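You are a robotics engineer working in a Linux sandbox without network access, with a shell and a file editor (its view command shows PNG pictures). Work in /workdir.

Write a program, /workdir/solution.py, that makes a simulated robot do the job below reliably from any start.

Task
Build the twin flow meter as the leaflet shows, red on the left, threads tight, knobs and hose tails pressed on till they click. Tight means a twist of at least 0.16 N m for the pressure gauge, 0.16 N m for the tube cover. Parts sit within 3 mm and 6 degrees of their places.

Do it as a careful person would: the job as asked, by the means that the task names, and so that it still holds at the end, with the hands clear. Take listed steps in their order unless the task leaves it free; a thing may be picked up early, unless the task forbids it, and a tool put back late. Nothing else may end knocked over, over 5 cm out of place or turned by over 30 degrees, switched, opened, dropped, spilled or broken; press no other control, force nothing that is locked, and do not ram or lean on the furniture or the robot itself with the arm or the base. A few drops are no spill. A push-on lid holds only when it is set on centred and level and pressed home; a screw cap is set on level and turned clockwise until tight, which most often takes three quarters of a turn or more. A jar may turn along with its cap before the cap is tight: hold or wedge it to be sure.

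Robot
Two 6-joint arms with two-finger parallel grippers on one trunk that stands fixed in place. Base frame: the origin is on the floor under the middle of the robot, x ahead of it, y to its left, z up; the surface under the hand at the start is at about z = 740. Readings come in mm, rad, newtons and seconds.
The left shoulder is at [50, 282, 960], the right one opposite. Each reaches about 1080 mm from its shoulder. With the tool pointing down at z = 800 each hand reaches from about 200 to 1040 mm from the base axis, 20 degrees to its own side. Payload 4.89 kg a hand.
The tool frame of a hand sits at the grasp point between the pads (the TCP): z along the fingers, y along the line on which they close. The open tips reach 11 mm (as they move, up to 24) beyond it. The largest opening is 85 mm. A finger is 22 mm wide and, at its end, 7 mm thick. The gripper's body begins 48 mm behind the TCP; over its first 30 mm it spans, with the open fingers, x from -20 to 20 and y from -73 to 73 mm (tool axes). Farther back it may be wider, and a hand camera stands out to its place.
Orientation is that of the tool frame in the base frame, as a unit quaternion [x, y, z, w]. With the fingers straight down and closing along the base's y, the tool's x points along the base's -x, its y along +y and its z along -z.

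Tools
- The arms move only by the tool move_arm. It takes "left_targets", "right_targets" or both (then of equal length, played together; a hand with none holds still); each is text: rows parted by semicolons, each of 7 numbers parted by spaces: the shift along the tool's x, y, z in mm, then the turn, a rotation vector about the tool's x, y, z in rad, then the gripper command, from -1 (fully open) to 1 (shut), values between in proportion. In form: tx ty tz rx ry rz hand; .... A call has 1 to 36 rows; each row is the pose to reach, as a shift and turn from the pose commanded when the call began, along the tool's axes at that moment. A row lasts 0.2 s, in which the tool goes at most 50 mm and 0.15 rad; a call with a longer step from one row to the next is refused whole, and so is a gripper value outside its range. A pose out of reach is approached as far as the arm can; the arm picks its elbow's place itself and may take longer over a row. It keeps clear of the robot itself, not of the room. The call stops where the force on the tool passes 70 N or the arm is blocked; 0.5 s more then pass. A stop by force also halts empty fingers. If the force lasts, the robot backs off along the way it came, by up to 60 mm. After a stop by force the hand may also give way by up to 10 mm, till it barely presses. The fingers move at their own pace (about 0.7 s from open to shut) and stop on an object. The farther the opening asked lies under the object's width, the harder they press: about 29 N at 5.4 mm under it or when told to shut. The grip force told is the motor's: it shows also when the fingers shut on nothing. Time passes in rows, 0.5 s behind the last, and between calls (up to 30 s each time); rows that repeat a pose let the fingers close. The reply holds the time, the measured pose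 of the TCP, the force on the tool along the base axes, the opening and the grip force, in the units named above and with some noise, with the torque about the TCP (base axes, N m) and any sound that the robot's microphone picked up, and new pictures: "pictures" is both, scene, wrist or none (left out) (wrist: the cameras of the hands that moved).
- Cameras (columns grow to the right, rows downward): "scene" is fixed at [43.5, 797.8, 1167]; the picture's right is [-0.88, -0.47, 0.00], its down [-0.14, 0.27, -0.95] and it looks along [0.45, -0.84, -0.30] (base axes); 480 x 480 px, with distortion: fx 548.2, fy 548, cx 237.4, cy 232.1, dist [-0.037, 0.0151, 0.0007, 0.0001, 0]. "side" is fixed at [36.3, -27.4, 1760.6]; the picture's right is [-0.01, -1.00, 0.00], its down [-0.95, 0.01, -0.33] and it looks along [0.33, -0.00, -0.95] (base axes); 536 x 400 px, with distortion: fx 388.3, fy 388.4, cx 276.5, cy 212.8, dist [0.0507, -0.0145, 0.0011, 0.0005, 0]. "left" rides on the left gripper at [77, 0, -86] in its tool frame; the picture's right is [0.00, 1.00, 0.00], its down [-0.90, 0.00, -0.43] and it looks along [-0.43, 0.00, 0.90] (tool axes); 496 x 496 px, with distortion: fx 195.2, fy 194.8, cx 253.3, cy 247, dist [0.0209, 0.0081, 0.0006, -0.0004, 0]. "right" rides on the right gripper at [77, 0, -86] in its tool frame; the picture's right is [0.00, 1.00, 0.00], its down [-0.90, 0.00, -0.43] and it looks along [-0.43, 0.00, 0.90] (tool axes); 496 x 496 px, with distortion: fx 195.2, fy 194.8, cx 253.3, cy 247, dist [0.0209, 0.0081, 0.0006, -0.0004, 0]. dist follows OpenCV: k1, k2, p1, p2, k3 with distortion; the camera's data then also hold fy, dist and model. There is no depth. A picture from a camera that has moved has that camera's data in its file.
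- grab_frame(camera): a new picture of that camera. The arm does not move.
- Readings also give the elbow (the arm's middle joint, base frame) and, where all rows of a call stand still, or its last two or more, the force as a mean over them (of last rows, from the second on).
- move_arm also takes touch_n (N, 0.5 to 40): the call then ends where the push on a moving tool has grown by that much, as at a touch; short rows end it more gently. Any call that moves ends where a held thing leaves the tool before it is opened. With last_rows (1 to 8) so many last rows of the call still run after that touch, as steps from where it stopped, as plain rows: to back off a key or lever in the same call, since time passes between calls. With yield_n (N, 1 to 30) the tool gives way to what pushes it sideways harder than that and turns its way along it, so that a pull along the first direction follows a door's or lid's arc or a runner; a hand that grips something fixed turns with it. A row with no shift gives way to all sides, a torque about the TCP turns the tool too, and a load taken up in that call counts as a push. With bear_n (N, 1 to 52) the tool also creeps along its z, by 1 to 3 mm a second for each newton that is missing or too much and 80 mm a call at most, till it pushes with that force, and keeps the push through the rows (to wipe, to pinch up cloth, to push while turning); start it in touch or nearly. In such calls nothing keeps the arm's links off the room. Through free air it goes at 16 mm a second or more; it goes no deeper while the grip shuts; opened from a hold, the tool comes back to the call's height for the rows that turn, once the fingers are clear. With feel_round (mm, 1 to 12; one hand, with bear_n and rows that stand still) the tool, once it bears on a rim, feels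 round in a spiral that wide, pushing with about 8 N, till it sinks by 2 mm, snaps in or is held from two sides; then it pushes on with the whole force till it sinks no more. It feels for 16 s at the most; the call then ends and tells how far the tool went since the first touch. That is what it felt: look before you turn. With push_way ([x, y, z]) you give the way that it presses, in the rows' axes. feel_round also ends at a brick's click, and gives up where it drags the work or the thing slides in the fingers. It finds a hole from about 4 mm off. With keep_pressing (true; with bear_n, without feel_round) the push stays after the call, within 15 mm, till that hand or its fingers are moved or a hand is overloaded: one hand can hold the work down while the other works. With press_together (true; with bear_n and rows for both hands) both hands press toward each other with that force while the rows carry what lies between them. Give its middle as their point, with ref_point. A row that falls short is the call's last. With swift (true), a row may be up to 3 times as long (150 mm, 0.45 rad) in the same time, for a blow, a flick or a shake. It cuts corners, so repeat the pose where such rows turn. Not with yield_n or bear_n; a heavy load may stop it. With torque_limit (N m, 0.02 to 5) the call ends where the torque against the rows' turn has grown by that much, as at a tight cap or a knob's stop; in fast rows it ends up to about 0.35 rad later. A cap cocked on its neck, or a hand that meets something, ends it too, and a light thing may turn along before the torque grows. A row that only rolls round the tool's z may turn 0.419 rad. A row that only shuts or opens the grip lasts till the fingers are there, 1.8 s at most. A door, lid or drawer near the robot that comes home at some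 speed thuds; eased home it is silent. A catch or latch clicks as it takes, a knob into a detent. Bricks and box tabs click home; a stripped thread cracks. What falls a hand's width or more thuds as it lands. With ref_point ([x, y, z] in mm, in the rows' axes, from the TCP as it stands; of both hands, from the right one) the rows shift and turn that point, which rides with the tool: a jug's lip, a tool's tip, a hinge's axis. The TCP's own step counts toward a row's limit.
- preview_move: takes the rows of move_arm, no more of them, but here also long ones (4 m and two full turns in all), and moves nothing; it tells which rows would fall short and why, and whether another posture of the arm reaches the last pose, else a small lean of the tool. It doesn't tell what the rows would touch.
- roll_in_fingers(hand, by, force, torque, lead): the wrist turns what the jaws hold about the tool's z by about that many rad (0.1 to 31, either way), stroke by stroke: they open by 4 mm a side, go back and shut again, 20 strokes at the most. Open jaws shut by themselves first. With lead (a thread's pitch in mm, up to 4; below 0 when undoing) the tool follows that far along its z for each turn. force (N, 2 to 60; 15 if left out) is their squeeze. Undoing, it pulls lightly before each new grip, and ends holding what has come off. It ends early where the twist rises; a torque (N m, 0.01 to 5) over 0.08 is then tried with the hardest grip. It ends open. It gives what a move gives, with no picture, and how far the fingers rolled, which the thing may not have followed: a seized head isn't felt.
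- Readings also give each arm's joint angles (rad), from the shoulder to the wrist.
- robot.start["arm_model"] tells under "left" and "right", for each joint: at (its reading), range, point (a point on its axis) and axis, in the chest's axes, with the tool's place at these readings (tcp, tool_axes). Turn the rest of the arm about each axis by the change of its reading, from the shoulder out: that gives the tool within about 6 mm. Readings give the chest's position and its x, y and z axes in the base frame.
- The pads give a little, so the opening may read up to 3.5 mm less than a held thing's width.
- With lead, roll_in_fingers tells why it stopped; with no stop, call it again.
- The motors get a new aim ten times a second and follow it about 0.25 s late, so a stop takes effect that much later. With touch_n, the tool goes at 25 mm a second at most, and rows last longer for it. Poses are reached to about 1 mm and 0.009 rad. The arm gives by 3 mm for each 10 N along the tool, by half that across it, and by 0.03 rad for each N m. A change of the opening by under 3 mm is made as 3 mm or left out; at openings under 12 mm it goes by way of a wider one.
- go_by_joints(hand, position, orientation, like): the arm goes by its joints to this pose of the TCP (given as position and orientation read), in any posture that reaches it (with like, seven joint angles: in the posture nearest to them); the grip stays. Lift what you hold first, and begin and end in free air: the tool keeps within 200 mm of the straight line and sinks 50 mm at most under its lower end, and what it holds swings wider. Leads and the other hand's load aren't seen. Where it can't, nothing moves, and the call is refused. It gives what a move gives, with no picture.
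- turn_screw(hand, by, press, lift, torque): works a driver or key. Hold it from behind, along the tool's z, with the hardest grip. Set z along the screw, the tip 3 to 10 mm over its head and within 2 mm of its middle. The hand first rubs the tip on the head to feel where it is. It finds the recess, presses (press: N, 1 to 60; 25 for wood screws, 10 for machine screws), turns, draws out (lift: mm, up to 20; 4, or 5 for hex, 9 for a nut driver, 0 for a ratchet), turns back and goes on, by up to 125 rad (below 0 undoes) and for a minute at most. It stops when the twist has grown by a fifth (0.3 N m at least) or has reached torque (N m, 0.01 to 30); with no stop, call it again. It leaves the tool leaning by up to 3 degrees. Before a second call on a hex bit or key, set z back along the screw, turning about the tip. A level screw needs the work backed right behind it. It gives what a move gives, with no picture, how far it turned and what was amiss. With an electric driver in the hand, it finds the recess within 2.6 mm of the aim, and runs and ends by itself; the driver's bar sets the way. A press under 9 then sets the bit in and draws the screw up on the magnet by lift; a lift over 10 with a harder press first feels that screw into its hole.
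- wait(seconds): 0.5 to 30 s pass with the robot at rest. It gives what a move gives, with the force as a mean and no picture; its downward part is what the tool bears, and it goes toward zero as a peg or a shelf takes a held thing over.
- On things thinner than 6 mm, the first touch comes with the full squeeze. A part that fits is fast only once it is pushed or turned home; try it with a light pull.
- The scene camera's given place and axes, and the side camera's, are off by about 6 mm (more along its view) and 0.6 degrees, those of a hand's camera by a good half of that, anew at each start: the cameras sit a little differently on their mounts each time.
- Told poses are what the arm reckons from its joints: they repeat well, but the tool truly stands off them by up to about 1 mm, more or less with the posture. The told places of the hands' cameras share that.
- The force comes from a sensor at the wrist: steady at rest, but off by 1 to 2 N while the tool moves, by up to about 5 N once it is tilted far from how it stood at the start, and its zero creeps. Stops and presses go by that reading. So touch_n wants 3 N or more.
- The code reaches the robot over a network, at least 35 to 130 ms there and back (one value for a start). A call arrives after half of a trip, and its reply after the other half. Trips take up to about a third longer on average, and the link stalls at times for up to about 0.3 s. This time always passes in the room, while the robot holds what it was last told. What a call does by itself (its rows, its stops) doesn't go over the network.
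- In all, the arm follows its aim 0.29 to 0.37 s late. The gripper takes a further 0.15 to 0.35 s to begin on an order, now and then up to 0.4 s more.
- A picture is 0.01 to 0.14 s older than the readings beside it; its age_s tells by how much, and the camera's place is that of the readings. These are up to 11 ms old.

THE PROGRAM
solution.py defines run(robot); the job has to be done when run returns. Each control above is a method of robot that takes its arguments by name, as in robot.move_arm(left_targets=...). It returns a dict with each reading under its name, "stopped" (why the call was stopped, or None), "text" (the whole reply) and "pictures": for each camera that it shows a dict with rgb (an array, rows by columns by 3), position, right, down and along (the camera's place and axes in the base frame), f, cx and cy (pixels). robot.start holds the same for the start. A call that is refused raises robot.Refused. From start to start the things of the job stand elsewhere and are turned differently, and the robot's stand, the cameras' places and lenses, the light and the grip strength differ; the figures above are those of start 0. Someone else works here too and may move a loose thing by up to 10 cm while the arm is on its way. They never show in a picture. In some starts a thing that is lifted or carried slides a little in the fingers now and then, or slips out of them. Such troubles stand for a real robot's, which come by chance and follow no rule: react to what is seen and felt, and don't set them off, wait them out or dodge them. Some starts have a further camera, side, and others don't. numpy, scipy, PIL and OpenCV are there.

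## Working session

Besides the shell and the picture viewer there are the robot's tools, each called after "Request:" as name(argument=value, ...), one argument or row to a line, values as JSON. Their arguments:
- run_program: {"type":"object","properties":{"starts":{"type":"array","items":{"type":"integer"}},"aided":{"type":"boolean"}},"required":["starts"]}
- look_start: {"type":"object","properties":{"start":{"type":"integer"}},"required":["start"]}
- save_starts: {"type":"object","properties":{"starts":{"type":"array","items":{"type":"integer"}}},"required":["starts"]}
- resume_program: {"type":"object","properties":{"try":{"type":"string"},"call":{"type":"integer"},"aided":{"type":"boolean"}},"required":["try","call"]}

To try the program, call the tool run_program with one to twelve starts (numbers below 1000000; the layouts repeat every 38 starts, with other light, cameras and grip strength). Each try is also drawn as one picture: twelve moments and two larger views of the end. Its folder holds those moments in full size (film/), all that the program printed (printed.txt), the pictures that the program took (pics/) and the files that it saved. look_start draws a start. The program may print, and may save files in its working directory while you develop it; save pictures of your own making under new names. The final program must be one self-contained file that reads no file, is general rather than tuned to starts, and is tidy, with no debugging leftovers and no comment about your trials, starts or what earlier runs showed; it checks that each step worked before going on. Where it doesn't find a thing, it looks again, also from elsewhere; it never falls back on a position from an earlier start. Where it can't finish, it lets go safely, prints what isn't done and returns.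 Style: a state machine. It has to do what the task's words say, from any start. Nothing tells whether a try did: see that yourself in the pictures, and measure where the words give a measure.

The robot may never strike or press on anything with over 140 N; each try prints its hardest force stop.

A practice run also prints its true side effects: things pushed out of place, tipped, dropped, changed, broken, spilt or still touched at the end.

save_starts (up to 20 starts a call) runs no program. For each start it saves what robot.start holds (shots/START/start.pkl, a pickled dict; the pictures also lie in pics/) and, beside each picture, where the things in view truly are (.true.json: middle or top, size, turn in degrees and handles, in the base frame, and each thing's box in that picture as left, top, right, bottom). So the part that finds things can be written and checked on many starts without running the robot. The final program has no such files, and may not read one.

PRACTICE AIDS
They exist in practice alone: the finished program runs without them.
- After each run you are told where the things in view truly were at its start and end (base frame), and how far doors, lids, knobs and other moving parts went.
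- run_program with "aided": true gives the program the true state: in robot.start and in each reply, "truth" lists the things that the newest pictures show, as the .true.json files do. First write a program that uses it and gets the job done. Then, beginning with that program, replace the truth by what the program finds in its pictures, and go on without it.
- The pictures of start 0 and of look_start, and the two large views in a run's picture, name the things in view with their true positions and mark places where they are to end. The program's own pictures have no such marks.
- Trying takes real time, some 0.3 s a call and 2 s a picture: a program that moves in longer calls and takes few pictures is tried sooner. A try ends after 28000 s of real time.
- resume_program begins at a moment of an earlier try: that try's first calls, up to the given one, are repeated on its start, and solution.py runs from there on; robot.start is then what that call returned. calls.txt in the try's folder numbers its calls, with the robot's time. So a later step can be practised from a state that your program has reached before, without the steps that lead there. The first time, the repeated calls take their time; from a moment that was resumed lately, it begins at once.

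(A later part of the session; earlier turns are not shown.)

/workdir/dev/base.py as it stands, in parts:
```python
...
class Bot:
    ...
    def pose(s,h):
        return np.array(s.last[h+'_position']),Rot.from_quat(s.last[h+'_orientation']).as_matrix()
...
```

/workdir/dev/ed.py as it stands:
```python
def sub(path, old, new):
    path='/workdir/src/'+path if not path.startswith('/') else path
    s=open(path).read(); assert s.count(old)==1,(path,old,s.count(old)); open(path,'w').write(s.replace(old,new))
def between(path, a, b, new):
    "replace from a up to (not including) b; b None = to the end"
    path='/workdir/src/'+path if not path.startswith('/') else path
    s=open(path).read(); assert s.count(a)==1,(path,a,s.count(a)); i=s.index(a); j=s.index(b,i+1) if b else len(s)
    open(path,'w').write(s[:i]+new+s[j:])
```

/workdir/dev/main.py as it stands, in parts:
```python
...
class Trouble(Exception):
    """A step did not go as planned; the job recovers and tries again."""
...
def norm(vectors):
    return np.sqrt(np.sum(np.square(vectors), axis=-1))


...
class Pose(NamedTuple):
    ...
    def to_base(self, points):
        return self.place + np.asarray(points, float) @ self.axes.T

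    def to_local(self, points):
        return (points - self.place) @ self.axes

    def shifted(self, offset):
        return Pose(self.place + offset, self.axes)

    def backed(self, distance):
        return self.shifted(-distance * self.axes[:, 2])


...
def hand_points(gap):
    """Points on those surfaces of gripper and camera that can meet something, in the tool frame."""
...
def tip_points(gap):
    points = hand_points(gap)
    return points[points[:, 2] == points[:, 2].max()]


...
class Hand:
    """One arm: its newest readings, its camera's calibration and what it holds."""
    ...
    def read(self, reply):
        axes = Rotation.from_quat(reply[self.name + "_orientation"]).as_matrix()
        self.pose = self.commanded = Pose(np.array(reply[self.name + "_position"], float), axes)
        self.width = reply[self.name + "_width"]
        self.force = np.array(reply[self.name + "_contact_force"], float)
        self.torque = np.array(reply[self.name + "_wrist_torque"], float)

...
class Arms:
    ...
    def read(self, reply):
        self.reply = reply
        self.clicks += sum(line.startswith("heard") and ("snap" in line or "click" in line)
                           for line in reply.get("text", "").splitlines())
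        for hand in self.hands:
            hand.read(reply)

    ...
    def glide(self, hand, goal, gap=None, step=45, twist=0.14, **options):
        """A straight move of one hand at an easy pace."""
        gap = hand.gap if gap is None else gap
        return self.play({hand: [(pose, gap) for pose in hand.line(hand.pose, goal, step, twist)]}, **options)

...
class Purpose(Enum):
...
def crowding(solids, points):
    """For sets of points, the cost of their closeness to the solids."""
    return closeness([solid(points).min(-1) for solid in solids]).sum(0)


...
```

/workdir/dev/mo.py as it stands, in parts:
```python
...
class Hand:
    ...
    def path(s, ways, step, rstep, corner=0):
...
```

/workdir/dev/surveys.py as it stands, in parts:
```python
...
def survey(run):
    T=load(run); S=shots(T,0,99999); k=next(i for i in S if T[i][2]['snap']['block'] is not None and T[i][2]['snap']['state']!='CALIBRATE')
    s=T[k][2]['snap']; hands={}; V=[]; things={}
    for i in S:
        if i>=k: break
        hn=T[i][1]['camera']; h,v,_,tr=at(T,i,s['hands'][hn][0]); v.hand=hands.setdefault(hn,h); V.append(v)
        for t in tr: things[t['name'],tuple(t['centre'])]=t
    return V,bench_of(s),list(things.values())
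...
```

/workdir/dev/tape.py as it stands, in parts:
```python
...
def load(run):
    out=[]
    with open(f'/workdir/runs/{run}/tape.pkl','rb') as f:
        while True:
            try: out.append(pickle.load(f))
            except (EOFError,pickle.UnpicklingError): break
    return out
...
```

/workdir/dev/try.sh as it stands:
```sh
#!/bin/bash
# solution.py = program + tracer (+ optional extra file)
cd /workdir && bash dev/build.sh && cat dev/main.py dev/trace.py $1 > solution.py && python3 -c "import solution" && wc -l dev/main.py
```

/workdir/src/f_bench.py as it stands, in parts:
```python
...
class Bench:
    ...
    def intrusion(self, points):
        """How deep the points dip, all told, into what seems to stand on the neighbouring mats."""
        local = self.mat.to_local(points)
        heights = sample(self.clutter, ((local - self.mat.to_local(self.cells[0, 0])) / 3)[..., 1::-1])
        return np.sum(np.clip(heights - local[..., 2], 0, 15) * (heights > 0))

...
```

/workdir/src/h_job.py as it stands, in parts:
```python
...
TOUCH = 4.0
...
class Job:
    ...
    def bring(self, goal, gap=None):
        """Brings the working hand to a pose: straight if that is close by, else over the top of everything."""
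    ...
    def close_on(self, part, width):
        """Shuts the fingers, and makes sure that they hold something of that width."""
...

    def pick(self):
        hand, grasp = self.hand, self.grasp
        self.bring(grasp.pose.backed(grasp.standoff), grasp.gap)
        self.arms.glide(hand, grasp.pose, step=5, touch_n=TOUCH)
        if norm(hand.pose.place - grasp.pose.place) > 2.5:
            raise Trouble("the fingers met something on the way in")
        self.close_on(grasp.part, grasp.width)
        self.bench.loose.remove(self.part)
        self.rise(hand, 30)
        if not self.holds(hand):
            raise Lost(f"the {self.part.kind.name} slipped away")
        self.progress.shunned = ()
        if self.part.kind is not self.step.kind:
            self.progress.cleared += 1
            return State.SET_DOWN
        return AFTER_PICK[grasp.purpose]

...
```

```bash
cd /workdir && export OMP_NUM_THREADS=1 OPENBLAS_NUM_THREADS=1 && cat dev/tape.py dev/snap.py dev/trace.py | cut -c1-260
```

```text
"""Load a run's tape: list of (name, kwargs, reply) with pictures decoded lazily."""
import pickle, cv2, numpy as np, sys
sys.path.insert(0,'/workdir/dev')
def load(run):
    out=[]
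    with open(f'/workdir/runs/{run}/tape.pkl','rb') as f:
        while True:
            try: out.append(pickle.load(f))
            except (EOFError,pickle.UnpicklingError): break
    return out
def rgb(p):
    im=cv2.imdecode(p['rgb'],1); full=np.zeros((496,496,3),np.uint8); full[:len(im)]=im; return full
def decoded(r):
    r=dict(r); r['pictures']={k:dict(p,rgb=rgb(p)) for k,p in (r.get('pictures') or {}).items()}; return r
def sheet(run, calls, name='/tmp/s.png', crop=None, scale=1, cols=3):
    T=load(run) if isinstance(run,str) else run; ims=[]
    for c in calls:
        for p in T[c][2]['pictures'].values():
            im=rgb(p)[:376,:,::-1]
            if crop: im=im[crop[1]:crop[3],crop[0]:crop[2]]
            im=cv2.resize(im,None,fx=scale,fy=scale,interpolation=cv2.INTER_CUBIC).copy(); cv2.putText(im,str(c),(3,14),0,.5,(255,0,255),1); ims.append(im)
    while len(ims)%cols and len(ims)>cols: ims.append(ims[0]*0)
    cv2.imwrite(name,np.vstack([np.hstack(ims[i:i+cols]) for i in range(0,len(ims),cols)]))
def shots(T,a,b): return [i for i in range(a,min(b,len(T))) if T[i][0]=='grab_frame']
"""Rebuild views / parts from a tape's snapshots with the present program."""
import sys; sys.path.insert(0,'/workdir/dev')
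from tape import *
import main as M
from main import *
KINDS={k.name:k for k in (RED_KNOB,GREEN_KNOB,RED_FLOAT,GREEN_FLOAT,FILTER,TAIL,GAUGE,TUBE,COVER)}
TN={'pressure gauge':GAUGE,'tube cover':COVER,'red valve knob':RED_KNOB,'green valve knob':GREEN_KNOB,'flow tube':TUBE,'hose tail':TAIL,'sintered filter':FILTER,'red float':RED_FLOAT,'green float':GREEN_FLOAT}
def P(t): return t and Part(KINDS[t[0]],t[1].copy(),t[2].copy(),t[3])
def r1(v,n=1): return np.round(np.asarray(v,float),n).tolist()
_C={}
def cast_of(T,hn):
    key=(T[0][2]['left_position'][0],T[0][2]['right_position'][0],len(T),hn)
    if key not in _C:
        h=Hand(hn,1 if hn=='left' else -1)
        for i in [i for i in range(len(T)) if T[i][0]=='grab_frame' and T[i][1]['camera']==hn][:14]:
            j=i
            while hn+'_position' not in T[j][2]: j-=1
            h.read(T[j][2]); View(h,decoded(T[i][2])['pictures'][hn])
        _C[key]=np.median(h.casts,0)
    return _C[key]
def at(T,i,mount=None):
    "hand, view, snap, truth of the grab_frame call i"
    name,kw,r=T[i]; s=r['snap']; hn=kw['camera']; h=Hand(hn,1 if hn=='left' else -1)
    j=i
    while hn+'_position' not in T[j][2]: j-=1
    h.read(T[j][2]); h.mount=s['hands'][hn][0] if mount is None else mount; h.load=P(s['hands'][hn][1])
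    h.casts=[cast_of(T,hn)]*3
    return h,View(h,decoded(r)['pictures'][hn]),s,r.get('truth',[])
def bench_of(s):
    b=Bench(block_pose(s['block']),Pose(*s['mat'])); b.loose=[P(p) for p in s['loose']]; b.mounted=[st.part(st.home) for st in STEPS[:s['step']]]; return b
def true_of(p,truth):
    L=[t for t in truth if TN.get(t['name']) is p.kind]
    return min(L,key=lambda t:norm(p.middle-t['centre'])) if L else None
def overlay(view,parts,centre,half=45,scale=4,text='',extra=None):
    c=view.project(np.array(centre,float)); x0,y0=np.round(c-half).astype(int)
    im=cv2.warpAffine(np.clip(view.image,0,255).astype(np.uint8),np.float32([[scale,0,-x0*scale+(scale-1)/2],[0,scale,-y0*scale+(scale-1)/2]]),(2*half*scale,)*2,flags=cv2.INTER_CUBIC)[:,:,::-1].copy()
    def dot(px,col):
        for u,v in px: cv2.circle(im,(int((u-x0)*scale+(scale-1)/2),int((v-y0)*scale+(scale-1)/2)),1,col,-1)
    for p,col in zip(parts,((255,0,255),(0,255,255),(255,255,0))):
        o=part_outline(p,view); dot(view.project(o.points[o.weights>0.05]),col)
    if extra is not None: dot(view.project(extra),(0,0,255))
    cv2.putText(im,text,(3,14),0,.45,(255,255,255),1); return im
def save(ims,cols=4,name='/tmp/s.png'):
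    ims=list(ims)
    while len(ims)%cols and len(ims)>cols: ims.append(ims[0]*0)
    cv2.imwrite(name,np.vstack([np.hstack(ims[i:i+cols]) for i in range(0,len(ims),cols)]))


# ---- development tracer (not part of the final file)
import pickle as _pickle, time as _time, traceback as _tb
_NAMES={'pressure gauge':GAUGE,'tube cover':COVER,'red valve knob':RED_KNOB,'green valve knob':GREEN_KNOB,'flow tube':TUBE,'hose tail':TAIL,'sintered filter':FILTER,'red float':RED_FLOAT,'green float':GREEN_FLOAT}
def _r(v,n=1): return np.round(np.asarray(v,float),n).tolist()
def _pp(p): return p and (p.kind.name,p.foot.copy(),p.axis.copy(),float(p.quality))
def _snap(j,state):
    b=j.bench
    return dict(state=state,step=len(STEPS)-len(j.steps),hands={h.name:(h.mount.copy(),_pp(h.load)) for h in j.arms.hands},block=b and block_state(b.block),mat=b and tuple(b.mat),
        loose=b and [_pp(p) for p in b.loose],part=_pp(j.part),entered=j.progress.entered,fastened=j.progress.fastened)
class _Spy:
    def __init__(s,robot):
        s.robot=robot; s.start=robot.start; s.Refused=robot.Refused; s.log=open('log.txt','w',buffering=1); s.tape=open('tape.pkl','wb'); s.n=0; s.t=0; s.truth=[]; s.shots=0; s.state=None
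        s.keep('start',{},robot.start)
    def say(s,*a): print(*a,file=s.log)
    def keep(s,name,kw,r):
        r=dict(r); j=s.__dict__.get('job')
        if name=='grab_frame' and j: r['snap']=_snap(j,s.state)
        r['pictures']={k:dict(p,rgb=cv2.imencode('.png',p['rgb'][:376])[1]) for k,p in (r.get('pictures') or {}).items() if name!='start'}
        _pickle.dump((name,kw,r),s.tape); s.tape.flush()
    def __getattr__(s,name):
        def call(**kw):
            s.n+=1
            try: r=getattr(s.robot,name)(**kw)
            except s.Refused as e: s.say('    REFUSED',name,e); s.keep(name,kw,{'refused':str(e)}); raise
            s.keep(name,kw,r); s.t=r.get('time_s',s.t)
            if name=='grab_frame': s.truth=r.get('truth',[]); s.shots+=1
            if name=='preview_move' and 'fall short' in r['text']: s.say('    #%d preview:'%s.n,r['text'][r['text'].index('fall short')-15:][:200].replace('\n',' '))
            if name=='move_arm':
                o={k:v for k,v in kw.items() if 'targets' not in k and k not in('swift','push_way')}
                notes=[l[:110] for l in r['text'].splitlines() if l.startswith(('heard','stopped')) or 'went since' in l or 'out of reach' in l]
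                notes=[l.replace('the force on the tool changed by as much as was asked','touch').split('; the comm')[0] for l in notes]
                for h in ('left','right'):
                    if h+'_targets' in kw:
                        s.say('    #%d %.1f %s%d %s w%.1f F%s Tz%.2f'%(s.n,s.t,h[0],kw[h+'_targets'].count(';')+1,_r(r[h+'_position']),r[h+'_width'],_r(r[h+'_contact_force'],0),r[h+'_wrist_torque'][2]),o or '',*notes)
            return r
        return call
    def err(s,p):
        T=[t for t in s.truth if _NAMES.get(t['name']) is p.kind]
        if not T: return 'no truth'
        t=min(T,key=lambda t:norm(p.middle-t['centre'])); return 'err%s lean %.0f/%s'%(_r(p.middle-t['centre']),p.lean,t['tilt'])
def _wrap(obj,name,after):
    f=getattr(obj,name)
    def g(*a,**k):
        r=f(*a,**k); after(r,*a); return r
    setattr(obj,name,g)
def run(robot):
    global is_seated,sharpness
    spy=_Spy(robot); job=Job(spy); spy.job=job; say=spy.say; depth=[0]
    def traced(state,f):
        def g():
            if depth[0]: return f()
            say('%s %s #%d t%.0f pic%d %s'%(state.name,job.step if job.steps else '',spy.n,spy.t,spy.shots,job.hand.name if job.hand else '')); depth[0]=1; spy.state=state.name
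            try: return f()
            except Trouble as e: say('  TROUBLE',e); raise
            except Exception: say(_tb.format_exc()); raise
            finally: depth[0]=0
        return g
    def grasp(g): return g and '%s c%.0f tilt%.0f w%.0f+%.0f'%(g.purpose.name,g.cost,degrees_between(g.pose.axes[:,2],-UP),g.width,g.gap-g.width)
    _wrap(job,'map',lambda r:say('  block',_r(block_state(job.bench.block)),'found',[(p.kind.name,_r(p.middle-job.middle,0),round(p.lean),round(float(p.quality),2)) for p in job.bench.loose]))
    _wrap(job,'choose',lambda r:job.steps and say('  chose',job.hand.name,grasp(job.grasp),_r(job.part.middle-job.middle,0)))
    _wrap(job,'inspect',lambda r:say('  seen q%.2f'%job.part.quality,spy.err(job.part),grasp(job.grasp)))
    _wrap(job,'locate_block',lambda r,v:say('  block',_r(block_state(job.bench.block)[[0,1,3]]),'q%.2f'%fit_edges([v],block_outline,block_state(job.bench.block),(.01,)*4,(1.5,)).quality))
    _wrap(job,'locate_block',lambda r,v:job.hand.load and spy.state=='SEAT' and say('  load',spy.err(job.hand.load.carried_to(job.hand.pose))))
    old=sharpness
    def sharpness(part,view):
        r=old(part,view); say('  sharp %.3f'%r); return r
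    old2=is_seated
    def is_seated(step,block,view):
        r=old2(step,block,view); say('  seated',r,spy.err(step.part(step.home).carried_to(block))); return r
    for st in State:
        if st is not State.DONE: setattr(job,st.name.lower(),traced(st,getattr(job,st.name.lower())))
    if 'SETUP' in globals(): SETUP(job)
    job.run(); say('END t%.0f'%spy.t,'left to do',len(job.steps))
```

```bash
cd /workdir && export OMP_NUM_THREADS=1 OPENBLAS_NUM_THREADS=1 && cat > /tmp/g.py <<'EOF'
import sys; sys.path.insert(0,'/workdir/dev')
from surveys import *
run='017_start215'; T=load(run)
V,b,things=survey(run)
print('mat',b.mat.place,np.degrees(np.arctan2(b.mat.axes[1,0],b.mat.axes[0,0])))
for i,hn in ((277,'right'),(291,'right'),(306,'left'),(320,'left')):
    h=Hand(hn,1 if hn=='left' else -1); h.read(T[i-1][2]); a=h.pose; f0=h.force; h.read(T[i][2])
    rows=T[i][1][hn+'_targets'].split(';'); goal=a.to_base([float(x) for x in rows[-1].split()[:3]])
    tp=h.pose.to_base(tip_points(round(h.width))); loc=b.mat.to_local(tp)
    print(i,'short by',norm(goal-h.pose.place).round(1),'dF',(h.force-f0).round(1),'T',h.torque,'z',h.pose.axes[:,2].round(2),'w',h.width,'tip y,z',loc[loc[:,2].argmin()].round(1),loc[loc[:,2].argmax()].round(1),T[i][2]['stopped'])
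import glob,os
for d in sorted(glob.glob('/workdir/runs/01[67]_start*')):
    T=load(os.path.basename(d)); s=[t[2]['snap'] for t in T if t[0]=='grab_frame' and t[2]['snap']['mat']][0]; m=Pose(*s['mat']); print(os.path.basename(d),m.place.round(1),np.degrees(np.arctan2(m.axes[1,0],m.axes[0,0])).round(2))
EOF
python3 /tmp/g.py
```

```text
mat [409.88221741   1.01974487 749.57824707] 0.0
277 short by 7.8 dF [-0.3 -0.2  0.8] T [ 0.02 -0.08  0.09] z [ 0.05 -0.5  -0.87] w 20.5 tip y,z [-1.295e+02 -2.091e+02 -1.000e-01] [ -92.9 -224.7   11. ] stopped in row 7 (right hand): the force on the tool changed by as much as was asked; the commanded pose now lies on the row's line, as far along as the tool got
291 short by 6.4 dF [-1.4 -0.3  0.2] T [ 0.02 -0.19  0.14] z [ 0.05 -0.49 -0.87] w 20.5 tip y,z [-129.7 -210.2   -1.1] [ -93.  -225.7    9.9] stopped in row 7 (right hand): the force on the tool changed by as much as was asked; the commanded pose now lies on the row's line, as far along as the tool got
306 short by 6.7 dF [-0.1 -0.1  1.2] T [ 0.02 -0.02 -0.07] z [ 0.07 -0.64 -0.77] w 20.5 tip y,z [-129.4 -210.9   -1.3] [ -92.8 -224.    12.9] stopped in row 7 (left hand): the force on the tool changed by as much as was asked; the commanded pose now lies on the row's line, as far along as the tool got
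320 short by 0.2 dF [-0.2 -0.3  0.2] T [ 0.08 -0.04  0.  ] z [ 0.05 -0.5  -0.87] w 20.5 tip y,z [ -94.2 -210.9   -7. ] [-127.1 -233.2    4.1] None
016_start176 [360.6 -50.5 749.8] 0.15
016_start177 [4.098e+02 6.000e-01 7.496e+02] 0.0
016_start178 [360.3 -48.8 749.7] 0.0
016_start179 [360.9 -49.1 749.7] 0.0
016_start180 [410.8  49.7 749.1] 0.0
016_start182 [ 410.3 -100.5  749.5] 0.0
016_start183 [460.8 -49.8 749.8] 0.0
016_start185 [460.7 -48.8 749.6] 0.0
016_start186 [4.109e+02 5.000e-01 7.491e+02] 0.0
016_start188 [409.1 100.2 749.6] 0.0
017_start196 [ 360.7 -100.3  750.2] 0.0
017_start198 [ 4.602e+02 -6.000e-01  7.497e+02] 0.0
017_start199 [509.8  50.8 750. ] 0.0
017_start200 [409.1  50.8 749.6] 0.0
017_start201 [359.7 -50.5 749.5] 0.0
017_start204 [3.609e+02 5.000e-01 7.497e+02] 0.0
017_start207 [510.2 -50.6 749.8] 0.0
017_start215 [409.9   1.  749.6] 0.0
017_start219 [361.  -50.3 749.5] 0.0
017_start222 [459.6  49.5 749.4] 0.0
```

```bash
cd /workdir && export OMP_NUM_THREADS=1 OPENBLAS_NUM_THREADS=1 && python3 - <<'EOF'
import sys; sys.path.insert(0,'dev')
from ed import *
sub('f_bench.py','np.sum(np.clip(heights - local[..., 2], 0, 15) * (heights > 0))','np.sum(np.clip(heights - np.maximum(local[..., 2], 0), 0, 15))')
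between('h_job.py','    def pick(self):','        self.close_on(grasp.part','''    def reach_in(self, grasp):
        """Brings the open fingers round the part; where they catch on something, it tries a little to either side."""
        hand, solids = self.hand, self.bench.solids(grasp.pose.place)
        beside = [grasp.pose.shifted(aside * grasp.pose.axes[:, 0]) for aside in (1.5, -1.5)]
        beside.sort(key=lambda pose: crowding(solids, pose.to_base(hand_points(round(grasp.gap)))))
        self.bring(grasp.pose.backed(grasp.standoff), grasp.gap)
        for pose in [grasp.pose] + beside:
            self.arms.glide(hand, pose, step=5, touch_n=TOUCH)
            short = norm(hand.pose.place - pose.place)
            if short < 2.5:
                return
            if short > 14:
                break
            self.arms.glide(hand, hand.pose.backed(6), step=3)
        raise Trouble("the fingers met something on the way in")

    def pick(self):
        hand, grasp = self.hand, self.grasp
        self.reach_in(grasp)
''')
EOF
sed -n '/def reach_in/,/def hand_over/p' src/h_job.py
```

```text
    def reach_in(self, grasp):
        """Brings the open fingers round the part; where they catch on something, it tries a little to either side."""
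        hand, solids = self.hand, self.bench.solids(grasp.pose.place)
        beside = [grasp.pose.shifted(aside * grasp.pose.axes[:, 0]) for aside in (1.5, -1.5)]
        beside.sort(key=lambda pose: crowding(solids, pose.to_base(hand_points(round(grasp.gap)))))
        self.bring(grasp.pose.backed(grasp.standoff), grasp.gap)
        for pose in [grasp.pose] + beside:
            self.arms.glide(hand, pose, step=5, touch_n=TOUCH)
            short = norm(hand.pose.place - pose.place)
            if short < 2.5:
                return
            if short > 14:
                break
            self.arms.glide(hand, hand.pose.backed(6), step=3)
        raise Trouble("the fingers met something on the way in")

    def pick(self):
        hand, grasp = self.hand, self.grasp
        self.reach_in(grasp)
        self.close_on(grasp.part, grasp.width)
        self.bench.loose.remove(self.part)
        self.rise(hand, 30)
        if not self.holds(hand):
            raise Lost(f"the {self.part.kind.name} slipped away")
        self.progress.shunned = ()
        if self.part.kind is not self.step.kind:
            self.progress.cleared += 1
            return State.SET_DOWN
        return AFTER_PICK[grasp.purpose]

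    def hand_over(self):
```

```bash
cd /workdir && export OMP_NUM_THREADS=1 OPENBLAS_NUM_THREADS=1 && python3 - <<'EOF'
import sys; sys.path.insert(0,'dev')
from ed import *
between('h_job.py','    def reach_in(self','    def pick(self','''    def reach_in(self, grasp):
        """Brings the open fingers round the part; if they catch on an edge near the end, it tries to either side."""
        hand, solids, standoff = self.hand, self.bench.solids(grasp.pose.place), grasp.standoff
        beside = [grasp.pose.shifted(aside * grasp.pose.axes[:, 0]) for aside in (1.5, -1.5)]
        beside.sort(key=lambda pose: crowding(solids, pose.to_base(hand_points(round(grasp.gap)))))
        for pose in [grasp.pose] + beside:
            self.bring(pose.backed(standoff), grasp.gap)
            self.arms.glide(hand, pose, step=5, touch_n=TOUCH)
            short = norm(hand.pose.place - pose.place)
            if short < 2.5:
                return
            if short > 12 or grasp.purpose is not Purpose.MOVE:
                break
            standoff = short + 6
        raise Trouble("the fingers met something on the way in")

''')
EOF
bash dev/try.sh && (python3 dev/t_rank.py 017_start199 -30 -216 4 | cut -c1-150 | sed -n '3,4p;7,8p;11,12p' & python3 dev/t_rank.py 017_start215 -72 -214 8 | cut -c1-150 | sed -n '3,4p;7,8p;11,12p' > /tmp/c2.txt; wait; cat /tmp/c2.txt); df -h /workdir | tail -1; du -sh runs
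```

```text
2067 dev/main.py
left MOVE c153 t30 w11+10 cam [ 0.  -0.9  0.5] gaps [1.6 3.4 4.1 5.2] poke 12.9 intr 57 strain 3
left MOVE c160 t30 w11+10 cam [ 0.  -0.9  0.5] gaps [2.5 3.1 3.4 5.2] poke 14.6 intr 68 strain 3
right MOVE c151 t30 w11+10 cam [ 0.  -0.9  0.5] gaps [1.6 3.4 4.1 5.2] poke 12.9 intr 57 strain 1
right MOVE c158 t30 w11+10 cam [ 0.  -0.9  0.5] gaps [2.5 3.1 3.4 5.2] poke 14.6 intr 68 strain 1
right MOVE c30 t0 w11+10 cam [0. 1. 0.] gaps [1.5 1.5 2.2 4.9] poke 32.5 intr 127 strain 2
right MOVE c34 t0 w11+6 cam [0. 1. 0.] gaps [1.5 1.5 2.1 2.9] poke 32.5 intr 133 strain 2
left MOVE c100 t40 w10+10 cam [-0.1  0.8 -0.6] gaps [2.1 2.7 3.1 4.9] poke 12.4 intr 9 strain 1
left MOVE c100 t40 w10+10 cam [-0.1  0.8 -0.6] gaps [1.8 2.1 3.1 4.9] poke 11.8 intr 6 strain 1
right MOVE c100 t40 w10+10 cam [ 0.1 -0.8  0.6] gaps [2.1 2.7 3.1 4.9] poke 12.4 intr 9 strain 1
right MOVE c100 t40 w10+10 cam [ 0.1 -0.8  0.6] gaps [1.8 2.1 3.1 4.9] poke 11.8 intr 6 strain 1
right MOVE c30 t0 w12+10 cam [0. 1. 0.] gaps [1.5 1.5 2.2 5.3] poke 41.3 intr 55 strain 2
right MOVE c34 t0 w12+6 cam [0. 1. 0.] gaps [1.5 1.5 2.1 3.3] poke 41.3 intr 50 strain 2
/dev/vda        252G  6.0G   76G   8% /
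4.3G	runs
```

```bash
cd /workdir && export OMP_NUM_THREADS=1 OPENBLAS_NUM_THREADS=1 && python3 dev/surveys.py 017_start199 017_start215 017_start198 017_start204
```

```text
(no output)
```

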